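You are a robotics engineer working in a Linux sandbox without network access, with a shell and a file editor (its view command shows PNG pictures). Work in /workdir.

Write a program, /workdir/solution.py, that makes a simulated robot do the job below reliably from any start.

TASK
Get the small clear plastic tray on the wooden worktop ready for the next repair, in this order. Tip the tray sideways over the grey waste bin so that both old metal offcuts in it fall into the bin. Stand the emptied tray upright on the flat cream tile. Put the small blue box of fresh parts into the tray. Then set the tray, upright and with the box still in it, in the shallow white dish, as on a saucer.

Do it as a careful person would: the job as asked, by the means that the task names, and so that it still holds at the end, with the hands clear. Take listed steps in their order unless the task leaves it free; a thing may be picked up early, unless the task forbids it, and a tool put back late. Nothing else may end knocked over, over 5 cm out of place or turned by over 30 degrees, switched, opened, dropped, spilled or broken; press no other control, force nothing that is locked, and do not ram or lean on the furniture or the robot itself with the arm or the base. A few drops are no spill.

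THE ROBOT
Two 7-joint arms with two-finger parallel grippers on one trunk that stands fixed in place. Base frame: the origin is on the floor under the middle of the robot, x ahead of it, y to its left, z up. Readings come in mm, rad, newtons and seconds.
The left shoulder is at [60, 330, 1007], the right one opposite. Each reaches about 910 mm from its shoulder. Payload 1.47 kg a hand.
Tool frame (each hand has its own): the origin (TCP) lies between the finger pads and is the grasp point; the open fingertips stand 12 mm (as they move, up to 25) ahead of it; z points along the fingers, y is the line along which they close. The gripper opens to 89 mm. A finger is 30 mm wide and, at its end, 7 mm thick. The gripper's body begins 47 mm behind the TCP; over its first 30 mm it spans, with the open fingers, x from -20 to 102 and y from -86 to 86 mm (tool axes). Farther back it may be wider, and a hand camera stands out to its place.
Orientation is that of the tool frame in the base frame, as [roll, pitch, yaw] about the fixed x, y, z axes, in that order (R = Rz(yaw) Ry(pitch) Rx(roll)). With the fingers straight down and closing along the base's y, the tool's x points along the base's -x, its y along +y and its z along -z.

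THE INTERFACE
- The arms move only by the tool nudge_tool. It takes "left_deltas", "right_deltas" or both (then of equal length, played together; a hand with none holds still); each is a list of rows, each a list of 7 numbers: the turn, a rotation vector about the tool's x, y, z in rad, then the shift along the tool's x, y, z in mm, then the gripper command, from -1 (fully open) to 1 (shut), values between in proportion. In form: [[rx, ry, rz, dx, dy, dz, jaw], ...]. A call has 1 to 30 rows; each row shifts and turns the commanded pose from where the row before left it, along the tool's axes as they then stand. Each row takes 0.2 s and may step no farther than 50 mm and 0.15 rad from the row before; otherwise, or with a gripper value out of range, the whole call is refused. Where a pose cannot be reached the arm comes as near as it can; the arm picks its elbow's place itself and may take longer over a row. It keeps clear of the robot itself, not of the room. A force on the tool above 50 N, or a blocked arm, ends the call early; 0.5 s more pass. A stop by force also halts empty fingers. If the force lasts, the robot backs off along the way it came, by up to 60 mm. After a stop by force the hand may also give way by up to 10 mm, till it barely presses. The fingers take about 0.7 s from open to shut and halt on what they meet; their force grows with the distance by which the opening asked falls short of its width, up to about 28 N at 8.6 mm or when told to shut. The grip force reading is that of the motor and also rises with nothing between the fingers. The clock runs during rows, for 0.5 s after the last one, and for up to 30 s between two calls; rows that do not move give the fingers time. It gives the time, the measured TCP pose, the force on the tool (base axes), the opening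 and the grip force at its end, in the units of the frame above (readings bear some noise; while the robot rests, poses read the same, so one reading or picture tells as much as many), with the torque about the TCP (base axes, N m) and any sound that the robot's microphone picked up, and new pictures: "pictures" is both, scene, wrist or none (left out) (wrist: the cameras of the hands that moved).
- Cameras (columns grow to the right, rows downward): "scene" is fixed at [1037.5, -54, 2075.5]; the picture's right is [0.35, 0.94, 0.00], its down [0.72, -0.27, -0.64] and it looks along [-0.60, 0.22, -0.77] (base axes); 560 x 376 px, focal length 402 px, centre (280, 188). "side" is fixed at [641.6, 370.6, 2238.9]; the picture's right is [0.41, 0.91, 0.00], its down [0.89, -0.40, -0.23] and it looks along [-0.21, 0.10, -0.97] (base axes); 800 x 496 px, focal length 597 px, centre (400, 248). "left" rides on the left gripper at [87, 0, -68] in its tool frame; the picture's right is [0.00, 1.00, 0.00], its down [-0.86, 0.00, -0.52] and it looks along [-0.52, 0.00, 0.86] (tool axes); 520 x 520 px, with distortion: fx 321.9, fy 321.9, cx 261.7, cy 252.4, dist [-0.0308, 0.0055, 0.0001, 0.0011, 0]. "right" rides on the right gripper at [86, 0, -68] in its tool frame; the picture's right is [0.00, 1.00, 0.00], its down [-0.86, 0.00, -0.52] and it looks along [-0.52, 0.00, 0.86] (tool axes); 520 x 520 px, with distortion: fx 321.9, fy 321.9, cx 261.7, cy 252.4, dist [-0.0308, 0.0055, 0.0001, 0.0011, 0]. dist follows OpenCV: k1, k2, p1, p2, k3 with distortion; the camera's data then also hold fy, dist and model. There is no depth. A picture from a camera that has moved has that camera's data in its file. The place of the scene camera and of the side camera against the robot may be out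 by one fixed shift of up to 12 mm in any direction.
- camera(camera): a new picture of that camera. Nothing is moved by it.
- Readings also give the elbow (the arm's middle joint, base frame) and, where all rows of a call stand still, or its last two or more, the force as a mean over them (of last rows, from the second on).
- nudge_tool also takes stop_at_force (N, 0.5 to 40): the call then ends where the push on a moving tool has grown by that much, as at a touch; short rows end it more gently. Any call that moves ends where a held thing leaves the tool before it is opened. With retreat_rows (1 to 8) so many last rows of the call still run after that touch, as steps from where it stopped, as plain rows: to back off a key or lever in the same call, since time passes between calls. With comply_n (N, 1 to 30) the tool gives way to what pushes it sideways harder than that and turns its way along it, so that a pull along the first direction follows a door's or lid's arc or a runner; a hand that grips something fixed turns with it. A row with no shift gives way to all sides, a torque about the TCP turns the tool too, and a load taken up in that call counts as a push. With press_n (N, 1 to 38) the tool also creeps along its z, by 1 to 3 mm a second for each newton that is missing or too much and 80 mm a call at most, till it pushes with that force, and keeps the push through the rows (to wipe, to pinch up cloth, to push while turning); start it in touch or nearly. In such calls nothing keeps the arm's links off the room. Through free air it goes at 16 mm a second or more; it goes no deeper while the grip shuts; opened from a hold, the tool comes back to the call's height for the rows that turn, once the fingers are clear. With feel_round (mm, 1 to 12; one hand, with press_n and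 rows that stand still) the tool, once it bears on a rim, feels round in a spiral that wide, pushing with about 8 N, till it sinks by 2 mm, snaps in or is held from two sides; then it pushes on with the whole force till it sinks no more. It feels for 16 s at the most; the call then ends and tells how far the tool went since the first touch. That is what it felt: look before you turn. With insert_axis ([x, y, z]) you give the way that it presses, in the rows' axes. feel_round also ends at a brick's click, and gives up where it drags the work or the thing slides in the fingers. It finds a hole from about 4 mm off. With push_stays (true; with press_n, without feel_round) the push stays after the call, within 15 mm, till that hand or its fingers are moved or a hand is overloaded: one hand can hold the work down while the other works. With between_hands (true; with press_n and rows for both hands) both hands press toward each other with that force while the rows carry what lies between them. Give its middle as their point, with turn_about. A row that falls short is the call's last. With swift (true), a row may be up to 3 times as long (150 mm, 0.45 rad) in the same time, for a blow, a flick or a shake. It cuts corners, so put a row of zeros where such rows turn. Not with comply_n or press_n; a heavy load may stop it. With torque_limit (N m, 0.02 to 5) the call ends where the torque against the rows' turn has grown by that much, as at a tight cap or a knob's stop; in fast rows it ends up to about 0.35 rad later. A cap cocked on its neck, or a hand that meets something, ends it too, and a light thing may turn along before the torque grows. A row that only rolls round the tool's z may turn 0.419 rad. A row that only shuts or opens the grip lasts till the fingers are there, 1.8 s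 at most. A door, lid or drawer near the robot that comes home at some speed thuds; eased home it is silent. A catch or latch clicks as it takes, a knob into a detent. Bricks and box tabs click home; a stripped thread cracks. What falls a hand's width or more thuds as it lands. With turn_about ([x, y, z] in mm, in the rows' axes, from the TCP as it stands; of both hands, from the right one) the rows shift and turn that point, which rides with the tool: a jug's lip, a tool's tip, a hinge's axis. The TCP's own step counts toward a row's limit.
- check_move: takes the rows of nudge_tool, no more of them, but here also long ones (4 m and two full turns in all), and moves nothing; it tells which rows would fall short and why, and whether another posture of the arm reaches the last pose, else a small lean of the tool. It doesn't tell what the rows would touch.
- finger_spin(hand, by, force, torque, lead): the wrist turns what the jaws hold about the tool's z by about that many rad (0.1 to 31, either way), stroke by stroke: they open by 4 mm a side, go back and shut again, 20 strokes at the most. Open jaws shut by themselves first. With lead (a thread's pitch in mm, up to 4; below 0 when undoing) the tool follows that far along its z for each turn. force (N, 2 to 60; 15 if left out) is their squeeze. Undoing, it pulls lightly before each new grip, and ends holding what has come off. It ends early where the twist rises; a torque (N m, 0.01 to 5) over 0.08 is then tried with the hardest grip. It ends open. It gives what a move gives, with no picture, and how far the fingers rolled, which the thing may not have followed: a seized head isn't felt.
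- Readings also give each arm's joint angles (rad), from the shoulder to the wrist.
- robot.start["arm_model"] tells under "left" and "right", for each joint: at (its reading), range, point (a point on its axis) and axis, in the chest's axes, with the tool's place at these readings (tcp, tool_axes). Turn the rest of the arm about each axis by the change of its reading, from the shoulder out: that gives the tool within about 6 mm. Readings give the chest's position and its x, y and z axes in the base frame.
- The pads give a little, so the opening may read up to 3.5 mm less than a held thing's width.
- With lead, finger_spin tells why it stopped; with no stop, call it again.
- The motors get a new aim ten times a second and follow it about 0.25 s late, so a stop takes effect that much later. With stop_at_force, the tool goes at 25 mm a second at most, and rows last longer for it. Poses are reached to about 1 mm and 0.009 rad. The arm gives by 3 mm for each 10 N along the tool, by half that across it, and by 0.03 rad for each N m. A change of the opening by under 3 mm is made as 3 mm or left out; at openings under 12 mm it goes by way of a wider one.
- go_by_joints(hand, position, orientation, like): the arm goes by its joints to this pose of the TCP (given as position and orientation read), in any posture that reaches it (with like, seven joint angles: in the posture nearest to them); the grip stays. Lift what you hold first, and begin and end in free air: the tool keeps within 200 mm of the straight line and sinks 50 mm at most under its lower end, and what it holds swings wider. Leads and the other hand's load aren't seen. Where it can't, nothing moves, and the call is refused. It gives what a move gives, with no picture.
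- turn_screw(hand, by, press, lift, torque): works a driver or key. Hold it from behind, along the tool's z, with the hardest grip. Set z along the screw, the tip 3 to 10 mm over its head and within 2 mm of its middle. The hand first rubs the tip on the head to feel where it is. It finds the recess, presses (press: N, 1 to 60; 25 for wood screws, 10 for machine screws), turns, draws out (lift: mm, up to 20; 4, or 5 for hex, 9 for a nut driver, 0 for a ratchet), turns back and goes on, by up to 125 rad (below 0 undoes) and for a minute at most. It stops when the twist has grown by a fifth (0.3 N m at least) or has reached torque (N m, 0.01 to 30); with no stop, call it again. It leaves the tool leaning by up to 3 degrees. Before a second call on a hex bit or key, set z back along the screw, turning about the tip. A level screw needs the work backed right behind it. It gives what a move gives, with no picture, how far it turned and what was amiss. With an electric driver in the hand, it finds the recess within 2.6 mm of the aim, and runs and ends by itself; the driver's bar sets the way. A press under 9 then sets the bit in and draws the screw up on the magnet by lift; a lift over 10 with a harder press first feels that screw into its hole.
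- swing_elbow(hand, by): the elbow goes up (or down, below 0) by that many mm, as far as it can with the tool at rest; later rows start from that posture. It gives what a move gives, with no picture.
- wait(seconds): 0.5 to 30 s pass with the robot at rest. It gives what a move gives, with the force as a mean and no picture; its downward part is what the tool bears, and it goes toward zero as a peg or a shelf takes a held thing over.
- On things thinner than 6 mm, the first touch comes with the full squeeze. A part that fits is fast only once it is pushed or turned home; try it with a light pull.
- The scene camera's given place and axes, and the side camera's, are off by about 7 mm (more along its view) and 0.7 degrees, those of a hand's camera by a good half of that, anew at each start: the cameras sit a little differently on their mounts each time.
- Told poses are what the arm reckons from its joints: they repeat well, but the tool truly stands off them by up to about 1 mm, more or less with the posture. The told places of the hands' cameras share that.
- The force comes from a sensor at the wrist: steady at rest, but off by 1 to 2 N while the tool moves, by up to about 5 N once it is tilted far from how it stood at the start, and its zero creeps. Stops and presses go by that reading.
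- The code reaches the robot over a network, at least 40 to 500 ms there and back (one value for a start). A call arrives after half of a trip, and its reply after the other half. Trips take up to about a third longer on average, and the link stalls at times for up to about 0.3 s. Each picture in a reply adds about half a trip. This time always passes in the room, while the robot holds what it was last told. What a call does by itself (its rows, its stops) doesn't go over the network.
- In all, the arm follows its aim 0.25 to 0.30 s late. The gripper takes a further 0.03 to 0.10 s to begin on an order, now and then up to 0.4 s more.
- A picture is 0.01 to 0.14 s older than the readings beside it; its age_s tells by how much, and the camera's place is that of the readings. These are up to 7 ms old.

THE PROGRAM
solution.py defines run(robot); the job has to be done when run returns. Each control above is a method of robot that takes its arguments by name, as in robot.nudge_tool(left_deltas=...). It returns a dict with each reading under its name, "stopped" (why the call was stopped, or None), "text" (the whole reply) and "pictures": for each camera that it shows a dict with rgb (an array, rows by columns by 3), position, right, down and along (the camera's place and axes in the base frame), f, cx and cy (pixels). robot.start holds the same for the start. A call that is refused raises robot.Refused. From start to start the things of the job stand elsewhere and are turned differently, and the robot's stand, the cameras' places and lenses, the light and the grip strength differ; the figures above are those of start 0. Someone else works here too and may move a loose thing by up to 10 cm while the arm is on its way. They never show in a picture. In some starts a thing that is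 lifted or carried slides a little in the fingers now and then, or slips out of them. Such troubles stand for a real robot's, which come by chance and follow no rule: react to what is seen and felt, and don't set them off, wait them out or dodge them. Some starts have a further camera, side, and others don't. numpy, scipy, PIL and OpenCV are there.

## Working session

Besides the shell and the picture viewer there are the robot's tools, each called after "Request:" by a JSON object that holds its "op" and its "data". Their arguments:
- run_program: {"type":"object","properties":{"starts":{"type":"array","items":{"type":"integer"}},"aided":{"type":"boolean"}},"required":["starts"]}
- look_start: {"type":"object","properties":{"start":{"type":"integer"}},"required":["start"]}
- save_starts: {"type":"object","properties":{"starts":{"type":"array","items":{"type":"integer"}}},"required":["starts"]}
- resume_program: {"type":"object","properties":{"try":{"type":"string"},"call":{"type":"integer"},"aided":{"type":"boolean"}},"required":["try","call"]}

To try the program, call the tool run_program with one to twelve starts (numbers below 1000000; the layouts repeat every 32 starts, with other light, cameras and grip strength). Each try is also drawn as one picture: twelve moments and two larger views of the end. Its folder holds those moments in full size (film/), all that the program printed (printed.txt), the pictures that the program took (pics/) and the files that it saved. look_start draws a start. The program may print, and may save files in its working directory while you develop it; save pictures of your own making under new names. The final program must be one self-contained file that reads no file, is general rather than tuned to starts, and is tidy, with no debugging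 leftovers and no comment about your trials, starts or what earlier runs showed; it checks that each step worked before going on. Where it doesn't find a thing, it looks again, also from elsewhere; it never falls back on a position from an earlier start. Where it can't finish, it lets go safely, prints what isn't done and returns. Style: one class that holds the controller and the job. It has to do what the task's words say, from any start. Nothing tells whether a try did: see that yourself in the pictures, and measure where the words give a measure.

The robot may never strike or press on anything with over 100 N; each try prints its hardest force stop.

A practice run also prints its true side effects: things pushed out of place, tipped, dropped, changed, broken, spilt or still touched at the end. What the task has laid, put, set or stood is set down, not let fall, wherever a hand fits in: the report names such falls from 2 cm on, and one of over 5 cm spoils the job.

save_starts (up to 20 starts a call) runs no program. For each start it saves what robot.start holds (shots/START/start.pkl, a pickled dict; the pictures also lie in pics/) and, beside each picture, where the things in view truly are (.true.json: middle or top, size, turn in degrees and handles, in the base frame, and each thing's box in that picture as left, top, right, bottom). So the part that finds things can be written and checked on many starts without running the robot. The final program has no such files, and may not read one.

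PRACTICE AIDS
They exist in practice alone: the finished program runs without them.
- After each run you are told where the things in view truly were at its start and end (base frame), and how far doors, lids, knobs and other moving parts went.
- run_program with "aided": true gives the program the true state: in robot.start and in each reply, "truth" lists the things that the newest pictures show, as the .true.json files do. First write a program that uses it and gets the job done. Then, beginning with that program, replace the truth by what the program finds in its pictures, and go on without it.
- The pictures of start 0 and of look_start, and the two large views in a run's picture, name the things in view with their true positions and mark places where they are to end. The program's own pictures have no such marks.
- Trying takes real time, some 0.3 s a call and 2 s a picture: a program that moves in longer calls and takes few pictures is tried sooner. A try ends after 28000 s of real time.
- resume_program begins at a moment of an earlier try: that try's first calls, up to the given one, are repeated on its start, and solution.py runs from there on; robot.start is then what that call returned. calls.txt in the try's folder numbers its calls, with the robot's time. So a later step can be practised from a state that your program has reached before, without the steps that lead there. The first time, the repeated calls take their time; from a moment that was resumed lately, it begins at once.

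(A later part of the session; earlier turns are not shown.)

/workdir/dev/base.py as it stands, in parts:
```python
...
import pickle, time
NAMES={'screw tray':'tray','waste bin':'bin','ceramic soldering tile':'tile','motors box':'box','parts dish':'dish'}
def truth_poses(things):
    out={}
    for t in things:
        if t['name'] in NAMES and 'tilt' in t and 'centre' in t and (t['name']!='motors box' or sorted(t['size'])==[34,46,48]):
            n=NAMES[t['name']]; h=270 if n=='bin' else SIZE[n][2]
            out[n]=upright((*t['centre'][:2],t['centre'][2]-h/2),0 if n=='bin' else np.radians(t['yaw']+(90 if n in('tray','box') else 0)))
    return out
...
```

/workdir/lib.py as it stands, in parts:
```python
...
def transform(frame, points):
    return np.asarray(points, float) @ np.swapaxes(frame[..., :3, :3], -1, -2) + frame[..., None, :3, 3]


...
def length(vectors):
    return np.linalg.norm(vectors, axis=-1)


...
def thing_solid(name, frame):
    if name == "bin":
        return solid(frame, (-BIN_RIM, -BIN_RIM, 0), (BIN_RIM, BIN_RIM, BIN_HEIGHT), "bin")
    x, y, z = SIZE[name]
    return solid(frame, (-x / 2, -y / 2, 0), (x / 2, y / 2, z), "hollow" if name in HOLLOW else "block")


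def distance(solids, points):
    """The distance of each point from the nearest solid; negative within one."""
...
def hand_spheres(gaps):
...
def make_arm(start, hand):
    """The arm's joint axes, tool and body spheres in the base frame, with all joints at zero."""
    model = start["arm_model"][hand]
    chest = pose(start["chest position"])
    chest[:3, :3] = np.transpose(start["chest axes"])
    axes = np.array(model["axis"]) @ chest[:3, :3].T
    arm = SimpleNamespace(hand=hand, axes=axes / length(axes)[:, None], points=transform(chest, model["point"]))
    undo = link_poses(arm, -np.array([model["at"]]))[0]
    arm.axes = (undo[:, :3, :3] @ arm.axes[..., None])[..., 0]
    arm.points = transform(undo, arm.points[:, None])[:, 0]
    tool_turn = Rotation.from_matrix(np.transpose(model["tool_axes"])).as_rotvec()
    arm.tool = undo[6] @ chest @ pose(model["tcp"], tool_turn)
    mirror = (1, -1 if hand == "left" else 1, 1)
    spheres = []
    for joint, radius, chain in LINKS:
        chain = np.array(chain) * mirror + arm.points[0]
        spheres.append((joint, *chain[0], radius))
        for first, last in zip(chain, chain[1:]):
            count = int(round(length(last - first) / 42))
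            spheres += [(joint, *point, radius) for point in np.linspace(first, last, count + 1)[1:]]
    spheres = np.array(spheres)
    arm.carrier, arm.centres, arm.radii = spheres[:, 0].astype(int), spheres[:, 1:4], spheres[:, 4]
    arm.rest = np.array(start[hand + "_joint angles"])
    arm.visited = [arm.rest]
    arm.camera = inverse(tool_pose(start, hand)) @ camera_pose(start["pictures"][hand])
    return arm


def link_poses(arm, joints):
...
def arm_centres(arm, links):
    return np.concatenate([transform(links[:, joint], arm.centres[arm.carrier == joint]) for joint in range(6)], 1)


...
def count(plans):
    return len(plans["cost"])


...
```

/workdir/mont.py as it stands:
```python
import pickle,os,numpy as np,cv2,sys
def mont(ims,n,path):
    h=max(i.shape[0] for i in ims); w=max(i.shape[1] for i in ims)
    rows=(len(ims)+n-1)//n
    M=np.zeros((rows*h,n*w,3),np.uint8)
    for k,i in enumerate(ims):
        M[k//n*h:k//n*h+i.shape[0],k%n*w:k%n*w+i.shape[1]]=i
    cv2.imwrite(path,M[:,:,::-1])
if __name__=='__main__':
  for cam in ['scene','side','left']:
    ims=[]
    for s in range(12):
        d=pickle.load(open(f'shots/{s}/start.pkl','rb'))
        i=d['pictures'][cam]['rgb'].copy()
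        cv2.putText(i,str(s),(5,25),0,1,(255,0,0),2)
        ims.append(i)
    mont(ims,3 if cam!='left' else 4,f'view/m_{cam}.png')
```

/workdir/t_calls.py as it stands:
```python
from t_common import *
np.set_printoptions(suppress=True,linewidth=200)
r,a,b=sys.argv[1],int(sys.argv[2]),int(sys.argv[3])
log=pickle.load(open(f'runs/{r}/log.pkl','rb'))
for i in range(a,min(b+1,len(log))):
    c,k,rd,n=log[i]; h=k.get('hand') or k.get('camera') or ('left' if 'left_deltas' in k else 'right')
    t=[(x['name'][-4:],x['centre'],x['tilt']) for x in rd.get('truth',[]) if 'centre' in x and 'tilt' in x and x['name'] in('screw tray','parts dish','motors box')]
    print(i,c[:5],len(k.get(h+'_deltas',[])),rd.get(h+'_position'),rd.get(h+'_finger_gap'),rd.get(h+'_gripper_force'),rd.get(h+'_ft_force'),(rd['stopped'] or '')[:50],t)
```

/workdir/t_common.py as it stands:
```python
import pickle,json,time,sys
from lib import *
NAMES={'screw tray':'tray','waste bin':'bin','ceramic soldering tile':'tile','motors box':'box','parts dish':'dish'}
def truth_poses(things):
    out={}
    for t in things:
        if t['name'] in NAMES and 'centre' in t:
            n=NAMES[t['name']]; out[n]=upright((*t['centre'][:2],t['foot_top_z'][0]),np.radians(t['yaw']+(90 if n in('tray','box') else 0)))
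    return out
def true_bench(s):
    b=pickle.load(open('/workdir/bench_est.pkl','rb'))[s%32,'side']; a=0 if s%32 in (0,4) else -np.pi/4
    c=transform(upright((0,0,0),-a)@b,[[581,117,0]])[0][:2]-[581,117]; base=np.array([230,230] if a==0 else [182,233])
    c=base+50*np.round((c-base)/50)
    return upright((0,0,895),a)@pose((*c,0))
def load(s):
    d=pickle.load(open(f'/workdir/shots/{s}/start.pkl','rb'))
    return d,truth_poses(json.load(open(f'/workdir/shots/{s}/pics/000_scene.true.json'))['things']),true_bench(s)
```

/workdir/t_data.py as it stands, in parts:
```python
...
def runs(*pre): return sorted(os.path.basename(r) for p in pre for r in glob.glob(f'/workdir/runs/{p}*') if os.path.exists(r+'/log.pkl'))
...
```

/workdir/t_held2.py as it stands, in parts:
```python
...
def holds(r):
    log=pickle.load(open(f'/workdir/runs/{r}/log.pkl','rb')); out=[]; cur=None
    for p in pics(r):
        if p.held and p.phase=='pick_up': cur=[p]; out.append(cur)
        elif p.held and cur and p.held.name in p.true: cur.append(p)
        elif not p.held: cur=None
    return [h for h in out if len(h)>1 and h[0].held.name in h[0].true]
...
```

View /workdir/runs/018_start32/film.png

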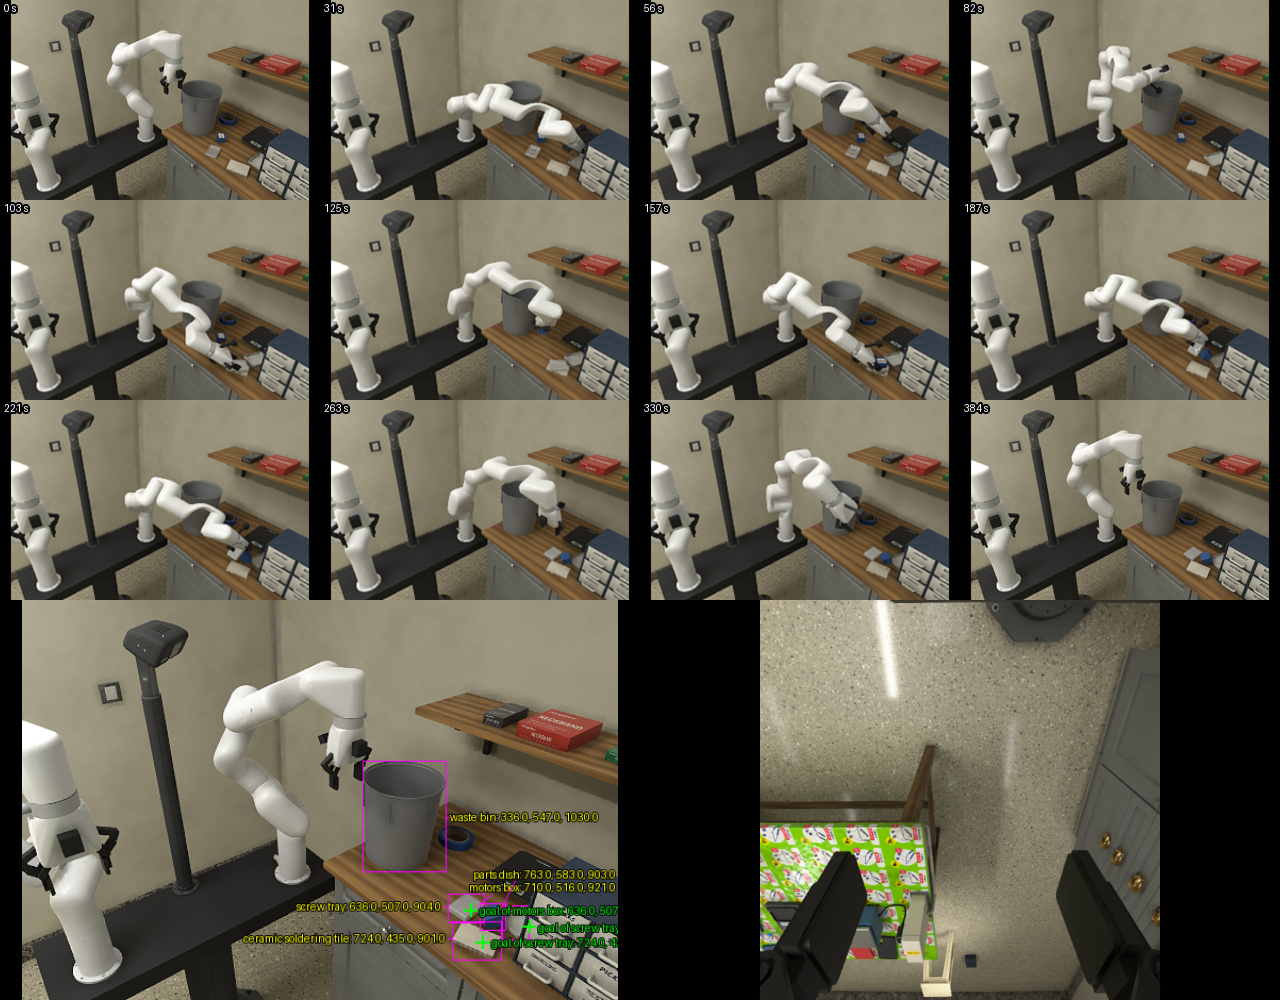

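```bash
cd /workdir && export OMP_NUM_THREADS=1 OPENBLAS_NUM_THREADS=1 && python t_calls.py 018_start32 97 108 | cut -c1-260; python t_look.py 018_32:100:tray:80 018_32:102:tray:80 018_32:106:tray:80 018_32:108:tray:80
```

```text
97 nudge 2 [703.7, 435.1, 976.6] 75.5 0.0 [0.5, -0.9, 0.9]  [('tray', [714.0, 445.0, 916.0], 0), (' box', [719.0, 455.0, 928.0], 0), ('dish', [741.0, 572.0, 903.0], 0)]
98 nudge 10 [702.9, 434.2, 933.6] 75.5 0.1 [0.4, -0.7, 0.9]  [('tray', [714.0, 445.0, 916.0], 0), (' box', [719.0, 455.0, 928.0], 0), ('dish', [741.0, 572.0, 903.0], 0)]
99 nudge 2 [702.9, 434.2, 933.6] 59.9 27.5 [0.5, -0.8, 0.9]  [('tray', [713.0, 446.0, 916.0], 0), (' box', [719.0, 455.0, 928.0], 0), ('dish', [741.0, 572.0, 903.0], 0)]
100 camer 0 None None None None  [('tray', [713.0, 446.0, 916.0], 0), (' box', [719.0, 455.0, 928.0], 0), ('dish', [741.0, 572.0, 903.0], 0)]
101 nudge 6 [702.6, 434.3, 996.4] 59.9 26.6 [0.5, -0.6, 0.5]  [('tray', [707.0, 437.0, 948.0], 58), (' box', [717.0, 453.0, 940.0], 58), ('dish', [741.0, 572.0, 903.0], 0)]
102 camer 0 None None None None  [('tray', [707.0, 437.0, 948.0], 58), (' box', [717.0, 453.0, 940.0], 58), ('dish', [741.0, 572.0, 903.0], 0)]
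103 nudge 3 [679.6, 462.6, 998.4] 59.9 25.8 [0.2, -0.8, 0.5]  [('tray', [683.0, 466.0, 950.0], 58), (' box', [691.0, 484.0, 942.0], 58), ('dish', [741.0, 572.0, 903.0], 0)]
104 camer 0 None None None None  [('tray', [683.0, 466.0, 950.0], 58), (' box', [691.0, 484.0, 942.0], 58), ('dish', [741.0, 572.0, 903.0], 0)]
105 nudge 3 [684.1, 485.0, 996.0] 60.3 26.1 [-3.0, -2.9, 15.9]  [('tray', [687.0, 482.0, 948.0], 68), (' box', [692.0, 498.0, 937.0], 68), ('dish', [741.0, 572.0, 903.0], 0)]
106 camer 0 None None None None  [('tray', [687.0, 482.0, 948.0], 68), (' box', [692.0, 498.0, 937.0], 68), ('dish', [741.0, 572.0, 903.0], 0)]
107 nudge 4 [730.4, 552.3, 963.4] 59.6 25.7 [-0.3, -3.9, 3.6]  [('tray', [718.0, 516.0, 939.0], 128), (' box', [716.0, 519.0, 924.0], 128), ('dish', [751.0, 578.0, 903.0], 0)]
108 camer 0 None None None None  [('tray', [718.0, 516.0, 939.0], 128), (' box', [716.0, 519.0, 924.0], 128), ('dish', [751.0, 578.0, 903.0], 0)]
```

View /workdir/view/m.png

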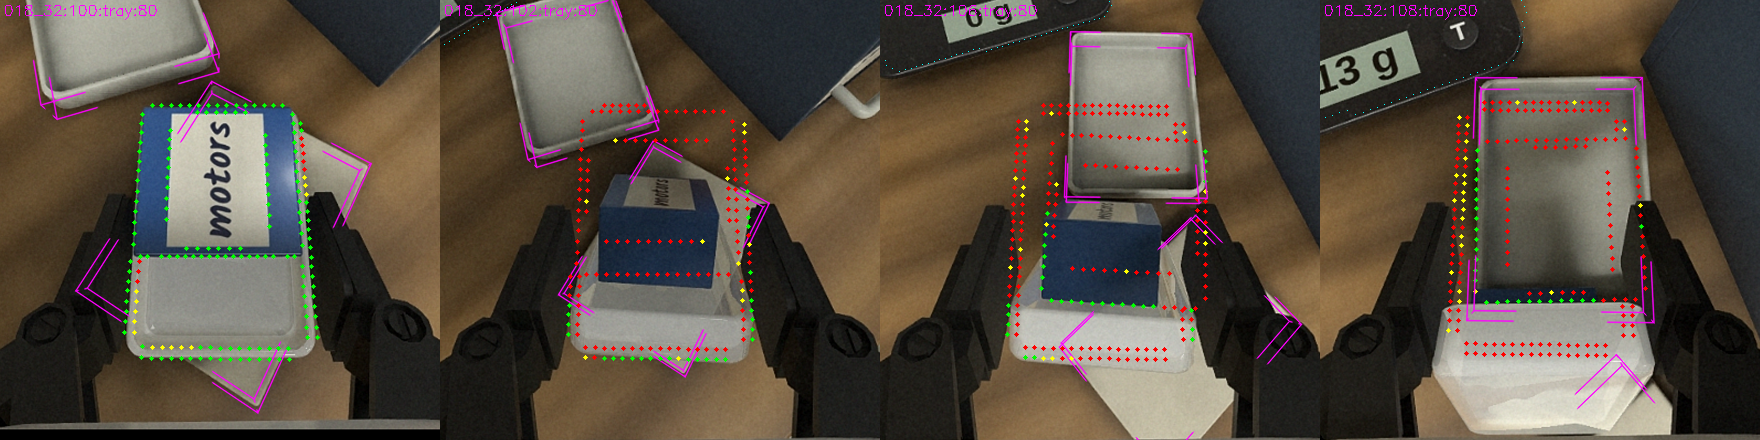

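```bash
cd /workdir && sed -n 1,30p src/20_arm.py; sed -n '/^def hand_room/,$p' src/20_arm.py
```

```text
# ----------------------------------------------------------------------------- arm and hand

GAP_OPEN = 88.8
# Chains of spheres over the right arm's links, from the shoulder with all joints at zero:
# (joint that carries it, radius, points). The left arm is its mirror image.
LINKS = (
    (0, 52, ((0, 0, -200), (0, 0, 0))),
    (1, 45, ((0, 75, 0), (0, 75, 110), (0, 0, 110), (0, 0, 180))),
    (2, 44, ((20, 15, 230), (52, 35, 293), (52, -60, 293))),
    (3, 44, ((15, -70, 335), (-25, -72, 378), (-25, 0, 378), (-25, 0, 480))),
    (4, 39, ((-25, -25, 515), (-25, -55, 560), (-25, -52, 635))),
    (5, 41, ((-25, 15, 635), (-101, 0, 632), (-101, 0, 700))),
    (5, 38, ((-60, 3, 655), (-60, 3, 656))),
    (5, 25, ((-118, 0, 618), (-118, 0, 619))),
)
# Spheres (x, y, z, radius) over the hand's body and camera, in the tool frame.
PALM = np.array([(90, 0, -78, 21), (60, 0, -103, 9), (-37, 0, -89, 22), (-37, 0, -107, 22), (0, 0, -165, 39),
                 (5, 0, -69, 25)] + [(x, side * y, z, radius) for side in (-1, 1) for x, y, z, radius in (
                     (5, 27, -70, 25), (-10, 40, -57, 10), (20, 40, -57, 10), (2, 18, -100, 33),
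                     (0, 11, -133, 37), (0, 45, -158, 12))], float)
# Spheres over a finger, from the middle of its pad's end.
FINGER = np.array([(x, 3.5, -3, 3.5) for x in (-12, 0, 12)]
                  + [(x, 6, z, 6) for x in (-9.5, 9.5) for z in (-14, -26, -38)] + [(0, 6, -50, 13)], float)
# Joint ranges narrower than the arm's own keep it off the stretched and the folded postures.
EASY_LOW = np.array([-2.9, -1.6, -2.9, 0.35, -2.9, -1.3, -2.9])
EASY_HIGH = np.array([2.9, 1.6, 2.9, 2.52, 2.9, 2.7, 2.9])


def fingertip(gap):
def hand_room(world, tools, gaps, grips=None, held=None):
    centres, radii = transform(tools, hand_spheres(gaps)[..., :3]), hand_spheres([0])[0, :, 3]
    stretch = np.where(radii < 7, 6.0, 2.5)
    if held:
        x, y, z = SIZE[held]
        corners = grid(np.linspace(2 - x / 2, x / 2 - 2, 4), np.linspace(2 - y / 2, y / 2 - 2, 3), (7, z - 2))
        centres = np.concatenate([centres, transform(tools @ inverse(grips), corners)], 1)
        radii, stretch = np.append(radii, np.full(len(corners), 2)), np.append(stretch, np.full(len(corners), 6))
    tall, low = (distance(solids, centres) - radii for solids in (world.tall, world.low))
    return (stretch * np.minimum(tall / 2, low)).min(1)


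def room(arm, world, joints, gaps, grips=None, held=None):
    links = link_poses(arm, joints)
    tools, centres = links[:, 6] @ arm.tool, arm_centres(arm, links)
    moving = arm.carrier >= 2
    tall, low = (distance(solids, centres[:, moving]) - arm.radii[moving] for solids in (world.tall, world.low))
    palm = np.vstack([PALM[:6], (0, 0, -10, 60)])
    others = arm.carrier <= 3
    own = length(transform(tools, palm[:, :3])[:, :, None] - centres[:, None, others]) - palm[:, 3:] - arm.radii[others]
    camera = length(transform(tools, palm[:1, :3]) - centres[:, arm.carrier == 4]) - palm[0, 3] - 39
    return np.minimum.reduce([tall.min(1), 1.5 * low.min(1), own.min((1, 2)) - 15, camera.min(1),
                              hand_room(world, tools, gaps, grips, held)])


def strain(joints, space):
    """What it costs to stand so near to obstacles and to the ends of the joints' ranges."""
    slack = np.minimum(joints - EASY_LOW, EASY_HIGH - joints).min(1)
    return (20 / np.maximum(space, 1)) ** 2 + 1.5 * ramp(slack, 0.35, 0)


def in_range(arm, tools):
    return length(tools[:, :3, 3] - 247 * tools[:, :3, 2] - arm.points[0]) < 720


def find_postures(arm, world, plans, random):
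    """The plans with joints that put the tool at its pose clear of everything, in several postures each."""
    plans = choose(plans, in_range(arm, plans["tool"]))
    plans = choose(plans, hand_room(world, plans["tool"], plans["gap"]) > world.least)
    plans = repeat(plans, min(700 // max(count(plans), 1) + 6, 60))
    seeds = random.normal((0, 0.3, 0, 1.6, 0, 0.7, 0), (0.6, 0.4, 0.6, 0.4, 1.0, 0.8, 1.5), (count(plans), 7))
    toward = plans["tool"][:, :3, 3] - arm.points[0]
    seeds[:, 0] += np.arctan2(toward[:, 1], toward[:, 0]) * arm.axes[0, 2]
    plans["joints"], reached = solve_joints(arm, plans["tool"], np.clip(seeds, EASY_LOW, EASY_HIGH), 22)
    plans = choose(plans, reached)
    space = room(arm, world, plans["joints"], plans["gap"])
    plans["worst"] = strain(plans["joints"], space)
    plans["cost"] = plans["cost"] + plans["worst"] + 0.1 * (plans["joints"][:, [0, 2, 4]] ** 2).sum(1)
    plans["path"] = plans["tool"][:, None]
    return choose(plans, space > world.least)


def follow(arm, world, plans, goals, held=None):
    """The plans that can go on straight to their goal poses, as they stand there.

    What is held should stay over the worktop, where a fall does least harm.
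    """
    goals = np.broadcast_to(goals, plans["tool"].shape)
    shift, turn = difference(plans["tool"], goals)
    steps = np.ceil(np.maximum(length(shift) / 22, length(turn) / 0.1) + 1e-6)
    joints, worst, risk = plans["joints"].copy(), np.zeros(count(plans)), np.zeros(count(plans))
    alive = np.ones(count(plans), bool)
    for step in itertools.count(1):
        on = np.flatnonzero(alive & (steps >= step))
        if not len(on):
            break
        share = (step / steps[on])[:, None]
        tools = shifted(turned(plans["tool"][on], share * turn[on]), share * shift[on])
        moved, reached = solve_joints(arm, tools, joints[on], 3)
        space = room(arm, world, moved, plans["gap"][on], plans["grip"][on], held)
        jump = np.abs(moved - joints[on]).max(1)
        worst[on] = np.maximum(worst[on], strain(moved, space) + 3 * ramp(jump, 0.15, 0.4))
        alive[on], joints[on] = reached & (space > world.least) & (jump < 0.4), moved
        if held:
            x, y, z = transform(inverse(world.bench), tools[:, :3, 3]).T
            risk[on] += 0.25 * ramp(np.minimum(x, y), 45, -15)
    cost = plans["cost"] + np.maximum(worst - plans["worst"], 0) + 0.1 * worst + 0.02 * steps + risk
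    worst = np.maximum(worst, plans["worst"])
    path = np.concatenate([plans["path"], goals[:, None]], 1)
    return choose({**plans, "joints": joints, "tool": goals, "cost": cost, "worst": worst, "path": path}, alive)


def travel(arm, world, plans, key, held):
    """The plans that can reach the poses in their field key, over a point that their first four knobs set."""
    shift, turn = difference(plans["tool"], plans[key])
    knobs = plans["knobs"]
    share = np.clip(0.5 - shift[:, 2:] / 400 + 0.5 * knobs[:, :1], 0, 1)
    offset = share * shift + 110 * knobs[:, 1:4] * np.abs(knobs[:, 1:4])
    offset[:, 2] = np.maximum(shift[:, 2], 0) + 70 * knobs[:, 3] ** 3
    plans = follow(arm, world, plans, shifted(turned(plans["tool"], share * turn), offset), held)
    return follow(arm, world, plans, plans[key], held)


def grips_for(name):
    """Tool poses on a thing, and their gaps.

    The tool leans within the plane of the gripped faces. A thing is taken across its width
    or, if it is hollow, by pinching a wall.
    """
    x, y, _ = SIZE[name]
    holds = []
    for turn in range(4):
        heading, width = turn * np.pi / 2, (y, x)[turn % 2]
        if width < 70:
            holds.append((heading, (width - 46) * np.array([-np.cos(heading), -np.sin(heading)]) * (name in HOLLOW), width, 76, 0))
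        if name in HOLLOW:
            wall = np.array([-np.sin(heading), np.cos(heading)]) * (width - WALL) / 2
            holds += [(heading, side * wall, WALL, 16, 3) for side in (-1, 1)]
    rows = []
    for (heading, place, width, gap, cost), lean in itertools.product(holds, np.radians(np.arange(-20, 71, 10))):
        grip = upright((*place, 0), heading) @ pose(turn=(0, -lean, 0)) @ pose(turn=(np.pi, 0, 0))
        contact = (-15 * np.clip(lean / 0.5, -1, 1), 0, fingertip(width) - 5)
        grip[:2, 3] -= (grip[:3, :3] @ contact)[:2]
        tips = FLOOR + 1.5 if width == WALL else TIPS[name]
        grip[2, 3] = tips + fingertip(width) * np.cos(lean) + 15 * abs(np.sin(lean))
        rows.append((grip, width, gap, cost + (lean - 0.45) ** 2 + (lean < -0.1)))
    grips, widths, gaps, costs = (np.array(column, float) for column in zip(*rows))
    return {"grip": grips, "width": widths, "gap": gaps, "cost": costs}


def twisted(grips, skews, widths):
    """The grips turned about the upright through their fingertips."""
    tips = grips @ pose(np.multiply.outer(fingertip(widths) - 5, UP))
    return turned(tips, np.multiply.outer(skews, UP)) @ inverse(tips) @ grips


def drawn_back(tools, back):
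    return tools @ pose(np.multiply.outer(-back, UP))


def skewed(grips, skews):
    """Each grip at each of these angles to the thing. Closing takes up most of a small angle."""
    grips = repeat(grips, len(skews))
    skews, pinched = np.resize(skews, count(grips)), grips["width"] == WALL
    small = np.abs(skews) < 0.5
    grips["open"] = twisted(grips["grip"], skews, grips["width"])
    grips["grip"] = twisted(grips["grip"], skews * np.where(small, 0.35, 1) * ~pinched, grips["width"])
    grips["gap"] = np.minimum(grips["gap"] + 30 * np.abs(skews), 86)
    grips["cost"], grips["kind"] = grips["cost"] + 8 * np.abs(skews), np.arange(len(skews))
    return choose(grips, small | ~pinched)


def room_to_open(world, tools, widths):
    return np.minimum(hand_room(world, tools, widths), hand_room(world, tools, widths + RELEASE))


def plan_ends(arm, world, plans, spots):
    """Each plan with each of the spots, (pose, cost), at which its hand could let the thing go."""
    plans = repeat(plans, len(spots) * len(DROPS))
    plans["spot"], drops = np.arange(count(plans)) // len(DROPS) % len(spots), np.resize(DROPS, count(plans))
    frames, costs = (np.array(column)[plans["spot"]] for column in zip(*spots))
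    plans["place"], plans["end"] = frames, shifted(frames @ plans["grip"], np.outer(drops, UP))
    fits = in_range(arm, plans["end"])
    fits[fits] = room_to_open(world, plans["end"][fits], plans["width"][fits]) > world.least
    plans["cost"] = plans["cost"] + costs + drops / 5
    return choose(plans, fits & ~((drops > 0) & np.roll(fits, 1)))


def in_sight(arm, tools, points):
    """Which of the points the hand's camera has in its picture, clear of the open fingers."""
    local = transform(inverse(tools), points)
    ahead = transform(inverse(arm.camera), local)
    framed = (np.abs(ahead[..., :2]).max(-1) < 0.7 * ahead[..., 2]) & (length(ahead) < 600)
    return framed & ~hidden(hand_solids(np.eye(4), GAP_OPEN), arm.camera[:3, 3], local)


def in_sight_past(arm, tools, points, grips, held):
    """The same for a hand that holds a thing."""
    x, y, z = SIZE[held]
    eyes = (grips @ arm.camera)[:, None, :3, 3]
    rays = transform(grips @ inverse(tools), points) - eyes
    return in_sight(arm, tools, points) & (entry((-x / 2, -y / 2, 0), (x / 2, y / 2, z), eyes, rays) > 1)


def plan_reach(arm, world, grips, frame, random):
    """Plans that stand at a grip on the thing. Their path leads back out, to where the approach begins."""
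    plans = find_postures(arm, world, {**grips, "tool": frame @ grips["open"]}, random)
    plans = repeat(promising(plans, 150, random), 2)
    plans["gripping"] = plans["joints"]
    plans["origin"], plans["back"] = np.arange(count(plans)) // 2, np.resize((90.0, 25.0), count(plans))
    plans["cost"] = plans["cost"] - plans["back"] / 100
    plans = follow(arm, world, plans, shifted(plans["tool"], ABOVE * UP))
    plans = follow(arm, world, plans, drawn_back(plans["tool"], plans["back"]))
    plans = cheapest(plans, 150, "origin", 1)
    return {**plans, "origin": np.arange(count(plans))}


def plan_lift(arm, world, reaches, step):
    """The same plans with the thing gripped and lifted."""
    plans = {**reaches, "joints": reaches["gripping"], "tool": reaches["path"][:, 0], "gap": reaches["width"],
             "path": reaches["path"][:, :1]}
    plans = follow(arm, world, plans, shifted(plans["tool"], step.lift * UP))
    return follow(arm, world, plans, shifted(plans["tool"], step.lift / 2 * UP), step.name)


def plan_set_down(arm, world, plans, step, spots, random, budget):
    """The plans that can carry the held thing to one of the spots and lower it there.

    They pause on the way, where the thing leaves the camera a view of its place.
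    """
    def attempt(plans):
        plans["look"] = plans["above"] = shifted(plans["place"] @ plans["grip"], step.lift * UP)
        if step.host:
            plans["look"] = shifted(plans["above"], (plans["knobs"][:, 4:] + UP) * (80, 80, 50))
            points = transform(plans["place"], grid((-45, 0, 45), (-35, 0, 35), [0]))
            shown = in_sight_past(arm, plans["look"], points, plans["grip"], step.name)
            plans["cost"] = plans["cost"] + 4 * ramp(shown.mean(1), 0.6, 0)
        plans = travel(arm, world, choose(plans, in_range(arm, plans["look"])), "look", step.name)
        for key in ("above", "end"):
            plans = follow(arm, world, plans, plans[key], step.name)
        return plans

    return refine(attempt, promising(plan_ends(arm, world, plans, spots), 2 * budget, random), 7, random, budget)


def plan_pour(arm, world, plans, bin_frame, random, budget):
    """The plans that can bring the tray over the bin, tip it over sideways and right it again.

    Held across its width, it tips toward a corner away from the hand, so that the offcuts fall
    clear of the fingers. A pinched wall is the shallower hold, and costs more.
    """
    def attempt(plans):
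        grips, pinched = plans["grip"], plans["width"] < 2 * WALL
        roll, first, last, x, y, rise, lift = plans["knobs"][:, 4:].T
        side = np.where(pinched, -np.sign((grips[:, :2, 3] * grips[:, :2, 1]).sum(1)), np.sign(roll))
        spout = np.arctan2(grips[:, 1, 1], grips[:, 0, 1]) + np.pi / 2 - side * (0.7 + np.abs(roll) * (0.3 + 0.6 * pinched))
        lips = np.column_stack([40 * np.cos(spout), 36 * np.sin(spout), 0 * spout + SIZE["tray"][2]])
        tipped = pose(turn=np.outer(POUR_TILTS, (0, 1, 0))) @ (inverse(upright(lips, spout)) @ grips)[:, None]
        first = bearing + 1.1 * first - yaw_of(tipped[:, 0])
        last = bearing + 1.1 * last - np.arctan2(tipped[:, -1, 1, 2], tipped[:, -1, 0, 2])
        share = POUR_TILTS / POUR_TILTS[-1]
        heights = BIN_HEIGHT + np.outer(65 + 30 * lift, 1 - share) + np.outer(90 + 80 * rise, share)
        places = bin_frame[:3, 3] + 25 * np.column_stack([x, y, 0 * x])[:, None] + heights[..., None] * UP
        plans["pour"] = upright(places, first[:, None] + np.outer(wrap(last - first), share)) @ tipped
        plans["level"], full = plans["pour"][:, 0], plans["pour"][:, -1]
        plans["cost"] = plans["cost"] + rise + 0.3 * np.hypot(x, y) + 2.5 * pinched
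        plans = choose(plans, in_range(arm, plans["level"]) & in_range(arm, full))
        plans = choose(plans, hand_room(world, plans["pour"][:, -1], plans["gap"], plans["grip"], "tray") > 2 * world.least)
        plans = travel(arm, world, plans, "level", "tray")
        for stage in (1, 2, 3, 2, 1, 0):
            plans = follow(arm, world, plans, plans["pour"][:, stage], "tray")
        return plans

    bearing = np.arctan2(*(bin_frame[:3, 3] - arm.points[0])[1::-1])
    return refine(attempt, plans, 11, random, budget)


def plan_look(arm, world, points, weights, random):
    """Plans whose camera looks down on the points, cheaper for the weight of those that it shows."""
    number = 250
    aims = pose(random.choice(points, number, p=weights / weights.sum()), random.normal(0, 0.3, (number, 3)) * (1, 1, 0))
    cameras = aims @ upright((0, 0, 0), random.uniform(-np.pi, np.pi, number)) @ pose(turn=(np.pi - 0.2, 0, 0))
    tools = drawn_back(cameras, random.uniform(280, 480, number)) @ inverse(arm.camera)
    plans = find_postures(arm, world, {"tool": tools, "gap": np.full(number, GAP_OPEN), "cost": np.zeros(number)}, random)
    plans = promising(plans, 100, random)
    plans["shown"] = in_sight(arm, plans["tool"], points)
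    for shown, camera in zip(plans["shown"], plans["tool"] @ arm.camera):
        shown &= ~hidden(world.tall, camera[:3, 3], points)
    plans["cost"] = plans["cost"] - 20 * plans["shown"] @ weights / weights.sum()
    return cheapest(plans, 1)


def plan_route(arm, world, start, goal, gap, random):
    """Postures that lead from start to goal by straight moves of the joints, or None.

    Free routes are grown from both ends toward earlier and random postures until two of them meet.
    """
    def effort(first, last):
        return np.abs(last - first) @ (1, 1, 0.5, 0.7, 0.3, 0.3, 0.15)

    def clearance(postures):
        return room(arm, world, postures, np.full(len(postures), gap))

    def extend(routes):
        ends = np.array([postures[-1] for _, postures in routes])
        nearest = effort(ends, vias[:, None]).argmin(1)
        space = clearance(np.linspace(ends[nearest], vias, 24, axis=1).reshape(-1, 7)).reshape(len(vias), -1)
        costs = effort(ends[nearest], vias) + ((30 / np.maximum(space, 1)) ** 2).mean(1) + np.where(space.min(1) > least, 0, np.inf)
        return [(routes[index][0] + cost, routes[index][1] + [via]) for index, cost, via in zip(nearest, costs, vias)]

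    least = min(2 * world.least, clearance(np.array([start, goal])).min() - 2)
    outward, homeward, vias = [(0, [start])], [(0, [goal])], goal[None]
    for _ in range(14):
        out, home = extend(outward), extend(homeward)
        best = np.argmin([first[0] + second[0] for first, second in zip(out, home)])
        if out[best][0] + home[best][0] < np.inf:
            return out[best][1][1:] + home[best][1][-2::-1]
        outward, homeward = ([route for route in routes if route[0] < np.inf] for routes in (outward + out, homeward + home))
        between = start + np.clip(random.uniform(-0.3, 1.3, (300, 1)), 0, 1) * (goal - start)
        beside = [random.choice([postures[-1] for _, postures in routes], 100) for routes in (outward, homeward)]
        vias = np.concatenate([between, *beside])
        vias += random.normal((0, -1, 0, 0, 0, 0, 0), 1.2, vias.shape) * random.uniform(0.05, 0.5, (len(vias), 1))
        vias = np.vstack([arm.visited[-60:], random.permutation(np.clip(vias, EASY_LOW, EASY_HIGH))])
        vias = np.vstack([goal, vias[clearance(vias) > least + world.least][:250]])
    return None
```

```bash
cd /workdir && export OMP_NUM_THREADS=1 OPENBLAS_NUM_THREADS=1 && sed -n '/^def fingertip/,/^def hand_room/p' src/20_arm.py | grep -vE '^\s*$' | head -150 | grep -nE 'TIPS|ABOVE|DROPS|RELEASE' ; grep -n "TIPS\b\|^ABOVE\|^DROPS\|^RELEASE" src/20_arm.py | head -5; python t_calls.py 018_start40 47 52 | cut -c1-260; grep PLAN runs/018_start40/dev.txt;  python t_look.py 018_40:48:box:70 018_40:52:box:70 017_15:91:box:70 017_15:95:box:70
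```

```text
112:ABOVE, RELEASE = 42.0, 9.0
114:TIPS = {"tray": 2.0, "dish": 3.0, "box": 17.0}
116:DROPS = np.array([0.0, 13.0])
166:ABOVE, RELEASE = 42.0, 9.0
168:TIPS = {"tray": 2.0, "dish": 3.0, "box": 17.0}
170:DROPS = np.array([0.0, 13.0])
332:        tips = FLOOR + 1.5 if width == WALL else TIPS[name]
47 camer 0 None None None None  [('tray', [697.0, -323.0, 916.0], 0), (' box', [904.0, -167.0, 912.0], 0), ('dish', [786.0, -201.0, 903.0], 0)]
48 nudge 2 [894.6, -164.1, 978.2] 86.4 0.1 [-0.6, 0.1, -0.1]  [('tray', [697.0, -323.0, 916.0], 0), (' box', [904.0, -167.0, 912.0], 0), ('dish', [786.0, -201.0, 903.0], 0)]
49 nudge 2 [894.1, -165.1, 978.1] 86.4 0.0 [-0.4, 0.0, 0.1]  [('tray', [697.0, -323.0, 916.0], 0), (' box', [904.0, -167.0, 912.0], 0), ('dish', [786.0, -201.0, 903.0], 0)]
50 nudge 10 [894.2, -165.5, 936.7] 86.4 0.1 [-0.7, 0.2, 0.0]  [('tray', [697.0, -323.0, 916.0], 0), (' box', [904.0, -167.0, 912.0], 0), ('dish', [786.0, -201.0, 903.0], 0)]
51 nudge 2 [894.2, -165.0, 937.8] 48.6 26.6 [-0.4, 0.0, 2.6]  [('tray', [697.0, -323.0, 916.0], 0), (' box', [914.0, -177.0, 912.0], 0), ('dish', [786.0, -201.0, 903.0], 0)]
52 camer 0 None None None None  [('tray', [697.0, -323.0, 916.0], 0), (' box', [914.0, -177.0, 912.0], 0), ('dish', [786.0, -201.0, 903.0], 0)]
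[4] PLAN tray->tile r w60 l 50 s  0 c 6.5 4s
[38] PLAN box->tray r w47 l 60 s 34 c 7.3 3s
[132] PLAN box->tray r w47 l 20 s -0 c 0.9 2s
[159] PLAN tray->dish r w60 l 30 s  0 c 2.9 1s
```

View /workdir/view/m.png

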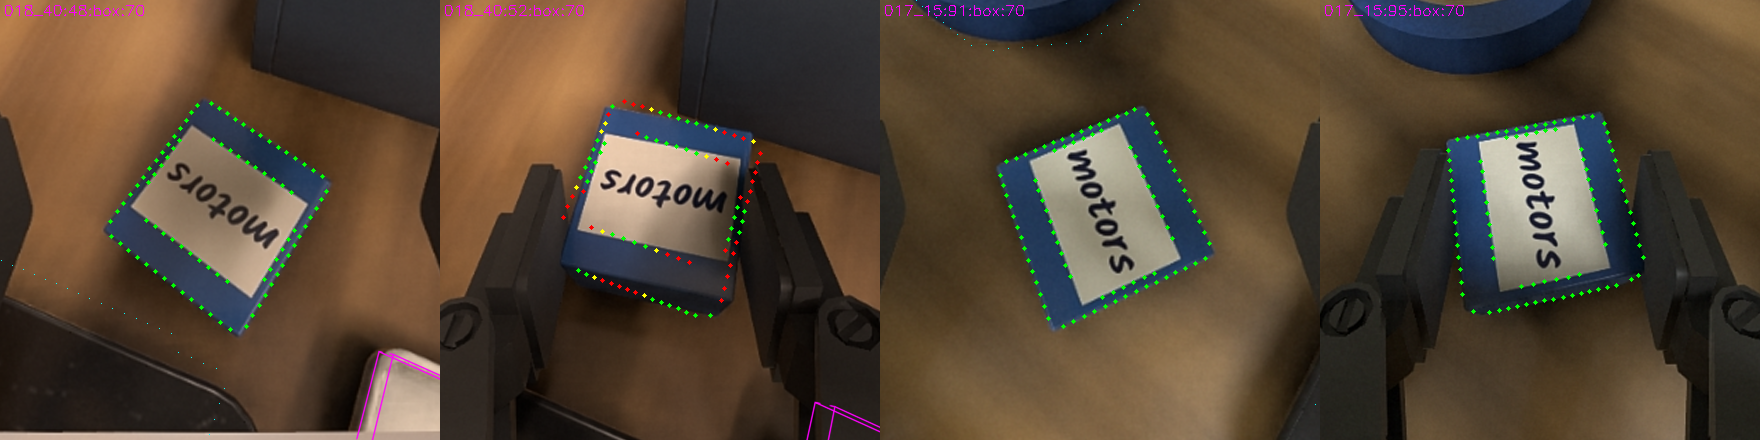

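```bash
cd /workdir && export OMP_NUM_THREADS=1 OPENBLAS_NUM_THREADS=1 && cat > t_bin.py <<'E'
from t_data import *
for r in runs(*sys.argv[1:]):
    log=pickle.load(open(f'runs/{r}/log.pkl','rb')); last=None; out=[]
    for i,e in enumerate(log):
        for t in e[2].get('truth',[]):
            if t['name']=='waste bin' and 'centre' in t:
                c=(*t['centre'],t.get('tilt'))
                if last and length(np.subtract(c[:3],last[:3]))>1.5: out.append(f"{i} {e[0][:5]} {e[3]['phase']} {np.subtract(c,last)}")
                last=c
    if out: print(r,*out,sep=' | ')
E
python t_bin.py 014 015 016 017 018
```

```text
015_start21 | 23 nudge pour [ 2. -4.  2.  1.] | 300 nudge look_around [-1.  1.  1.  0.] | 301 go_by look_around [ 1. -1. -1.  0.]
018_start39 | 52 nudge pour [-1.  3.  2.  1.]
018_start40 | 24 nudge pour [3. 0. 2. 1.]
```

```bash
cd /workdir && export OMP_NUM_THREADS=1 OPENBLAS_NUM_THREADS=1 && python t_calls.py 018_start40 20 27 | cut -c1-200; grep "pour c" runs/018_start40/dev.txt runs/018_start39/dev.txt; cat > t_binerr.py <<'E'
from t_data import *
for r in runs(*sys.argv[1:]):
    log=pickle.load(open(f'runs/{r}/log.pkl','rb')); T=truth_poses([t for t in log[0][2]['truth'] if t['name']=='waste bin'])['bin']
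    e=[e for e in log[1:] if e[3]['phase']=='pour']
    if not e: continue
    B=e[0][3]['things']['bin']; h=e[0][3]['held']['hand']; arm=make_arm(log[0][2],h); best=(1e3,)
    for x in e:
        if h+'_joint angles' in x[2]:
            q=np.array([x[2][h+'_joint angles']]); L=link_poses(arm,q); c=arm_centres(arm,L)[0]; d=distance([thing_solid('bin',T)],c)-arm.radii
            S=hand_spheres([60])[0]; d2=distance([thing_solid('bin',T)],transform(L[0,6]@arm.tool,S[:,:3]))-S[:,3]
            best=min(best,(min(d.min(),d2.min()),int(arm.carrier[d.argmin()]) if d.min()<d2.min() else 7))
    print(r[1:].replace('start',''),(B-T)[:2,3].round(),f'{best[0]:.0f}@{best[1]}',end=' | ')
E
python t_binerr.py 016 017 018
```

```text
20 nudge 8 [551.6, -184.3, 1215.6] 59.8 26.9 [-0.3, 0.0, -0.1]  [('tray', [545.0, -171.0, 1198.0], 0), (' box', [904.0, -167.0, 912.0], 0), ('dish', [786.0, -201.0, 903.0], 0)]
21 camer 0 None None None None  [('tray', [545.0, -171.0, 1197.0], 0), (' box', [904.0, -167.0, 912.0], 0), ('dish', [786.0, -201.0, 903.0], 0)]
22 nudge 5 [538.5, -17.4, 1223.5] 59.8 27.2 [-0.3, -0.1, 0.2]  [('tray', [538.0, -2.0, 1205.0], 0), (' box', [904.0, -167.0, 912.0], 0), ('dish', [786.0, -201.0, 903.0], 0)]
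23 camer 0 None None None None  [('tray', [537.0, -2.0, 1205.0], 0), (' box', [904.0, -167.0, 912.0], 0), ('dish', [786.0, -201.0, 903.0], 0)]
24 nudge 22 [465.3, 16.1, 1292.1] 59.8 27.3 [-0.8, -0.3, -0.1]  [('tray', [487.0, 24.0, 1297.0], 130), (' box', [904.0, -167.0, 912.0], 0), ('dish', [786.0, -201.0, 903.0], 0)]
25 nudge 17 [538.1, -18.0, 1224.9] 59.8 26.7 [-0.3, 0.0, 0.2]  [('tray', [537.0, -3.0, 1207.0], 0), (' box', [904.0, -167.0, 912.0], 0), ('dish', [786.0, -201.0, 903.0], 0)]
26 camer 0 None None None None  [('tray', [537.0, -3.0, 1207.0], 0), (' box', [904.0, -167.0, 912.0], 0), ('dish', [786.0, -201.0, 903.0], 0)]
27 nudge 6 [598.0, -110.8, 1219.5] 59.8 27.1 [-0.6, 0.3, 0.1]  [('tray', [607.0, -99.0, 1201.0], 0), (' box', [904.0, -167.0, 912.0], 0), ('dish', [786.0, -201.0, 903.0], 0)]
runs/018_start40/dev.txt:[17]   pour c3.8 tray at [-33.  -7. 131.] down in tray [0.46 0.61 0.64] tool z [0.9  0.42 0.06]
runs/018_start39/dev.txt:[45]   pour c3.5 tray at [  8. -16. 146.] down in tray [ 0.46 -0.61  0.64] tool z [-0.18  0.93  0.32]
16_0 [-1. -1.] 45@7 | 16_1 [-1. -1.] 27@7 | 16_12 [0. 4.] 27@7 | 16_18 [-1. -2.] 35@7 | 16_2 [-1.  0.] 17@7 | 16_21 [-4. -2.] 27@7 | 16_27 [-1. -2.] 31@7 | 16_6 [-1. -3.] 31@7 | 17_14 [-3. -0.] 38@7 | 17_15 [-3.  0.] 35@7 | 17_18 [-1. -2.] 39@7 | 17_30 [-1. -1.] 25@7 | 17_34 [0. 2.] 37@7 | 17_4 [-2. -2.] 25@7 | 17_44 [-1. -4.] 30@7 | 17_7 [-2. -4.] 25@7 | 18_32 [-3. -9.] 44@7 | 18_33 [-7.  1.] 25@7 | 18_35 [-0.  1.] 31@7 | 18_36 [-3. -1.] 49@7 | 18_37 [1. 1.] 34@7 | 18_38 [-2.  2.] 31@7 | 18_39 [-6.  5.] 28@7 | 18_40 [-2.  5.] 38@7 | 18_41 [1. 2.] 28@7 | 18_42 [-3.  3.] 36@7 | 18_43 [-3. -1.] 32@7 | 18_45 [-0. -3.] 31@7 | 
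```

```bash
cd /workdir && export OMP_NUM_THREADS=1 OPENBLAS_NUM_THREADS=1 && cat > t_off.py <<'E'
from t_data import *
for r in runs(*sys.argv[1:]):
    log=pickle.load(open(f'runs/{r}/log.pkl','rb')); T=truth_poses([t for t in log[0][2]['truth'] if t['name']=='waste bin'])['bin']; S=set(); th=[]
    for i,e in enumerate(log[1:],1):
        if e[2].get('heard') and e[3]['phase']=='pour': th.append(e[2]['heard'].count('thud'))
        for t in e[2].get('truth',[]):
            if 'offcut' in t['name'] and th: S.add(tuple((np.array(t.get('centre',t.get('top')))-T[:3,3]).astype(int).tolist()))
    print(r[1:].replace('start',''),th,*sorted(S)[:3],end=' | ')
E
python t_off.py 013 014 015 016 017 018 2>&1 | tail -3; python t_look.py 018_40:23 018_40:26 018_39:51 018_39:54
```

```text
13_0 [2] (11, -86, 5) (39, -66, 5) | 13_10 [2] (-82, 36, 5) (-24, 16, 5) | 13_11 [2] (-43, 12, 5) (-27, 2, 5) | 13_12 [3] (34, 72, 5) (43, -15, 9) (51, -11, 5) | 13_13 [2] (-15, -48, 5) (32, -23, 5) | 13_2 [1] (-62, 38, 5) (-42, 8, 5) | 13_5 [2] (-6, -77, 5) (60, 4, 5) | 13_6 [2] (-68, 44, 5) (-48, 8, 5) | 13_7 [2] (-57, -54, 5) (12, -49, 5) | 13_9 [2] (-6, 44, 5) (2, 66, 5) | 14_14 [2] (-13, 1, 5) (30, 63, 5) | 14_15 [2] (-82, -9, 5) (82, -27, 5) | 14_16 [2] (-39, 76, 5) (9, -29, 5) | 14_17 [2] (11, -55, 5) (32, -61, 5) | 14_18 [2] (-43, -41, 5) (-5, -15, 5) | 14_19 [2] (-67, 40, 5) (-10, -84, 5) | 15_15 [2] (-76, 22, 5) (-15, 38, 5) | 15_20 [2] (1, 33, 5) (41, 42, 5) | 15_21 [2, 1] (-15, 11, 1) (-11, 1, 8) (-11, 2, 8) | 15_22 [2] (13, -39, 5) (52, -16, 5) | 15_23 [2] (-53, -8, 5) (7, 73, 5) | 15_24 [2] (-49, 42, 5) (-9, -21, 5) | 15_26 [2] (-8, -1, 5) (18, 72, 5) | 15_27 [2] (-43, 8, 10) (-41, 3, 5) (58, 48, 5) | 15_28 [2] (-58, -44, 5) (8, 76, 5) | 15_29 [2] (1, 21, 5) (8, -71, 5) | 16_0 [2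] (-47, -49, 7) (-47, -48, 5) (27, -77, 5) | 16_1 [2] (-52, -46, 5) (28, -49, 5) | 16_12 [2] (4, 1, 5) (31, -18, 5) | 16_18 [2] (73, 43, 5) (77, 23, 9) (79, 20, 5) | 16_2 [2] (21, 59, 5) (23, 58, 9) (36, -14, 5) | 16_21 [2] (-19, 5, 5) (1, -45, 6) (3, -44, 5) | 16_27 [3] (-42, -39, 5) (-41, 41, 5) (-39, 38, 9) | 16_6 [2] (45, -22, 5) (52, -54, 5) (52, -54, 6) | 17_14 [2] (49, 32, 5) (52, 37, 7) (60, -57, 5) | 17_15 [3] (-64, -33, 5) (-63, -32, 6) (-17, 38, 5) | 17_18 [2] (-21, -67, 5) (20, -47, 5) | 17_30 [2] (8, 36, 5) (37, 15, 5) | 17_34 [2] (34, 13, 5) (58, -25, 5) (61, -25, 8) | 17_4 [2] (-69, 53, 5) (43, -68, 5) | 17_44 [2] (-5, 42, 6) (-4, 43, 5) (10, -42, 5) | 17_7 [2] (-34, -79, 5) (15, -27, 5) (15, -27, 6) | 18_32 [2] (28, -45, 5) (39, 19, 5) | 18_33 [2] (-48, 46, 5) (13, -41, 5) (15, -40, 9) | 18_35 [2] (-55, -25, 6) (-54, -25, 5) (7, -30, 5) | 18_36 [2] (-26, 2, 5) (71, 32, 5) (72, 33, 7) | 18_37 [2] (-37, 6, 5) (-28, 8, 5) | 18_38 [1] (-26, 9, 5) (7, 44, 5) | 18_39 [2] (26, -35, 1) (30, -37, 8) | 18_40 [2] (-42, -2, 1) (-28, 28, 8) | 18_41 [2] (-87, 31, 5) (-72, 11, 5) | 18_42 [2] (-28, -16, 10) (-27, 32, 5) (-26, 32, 6) | 18_43 [2] (18, -15, 5) (21, 66, 5) | 18_45 [2] (-86, -9, 10) (-82, -8, 5) (-15, 42, 5) | 
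```

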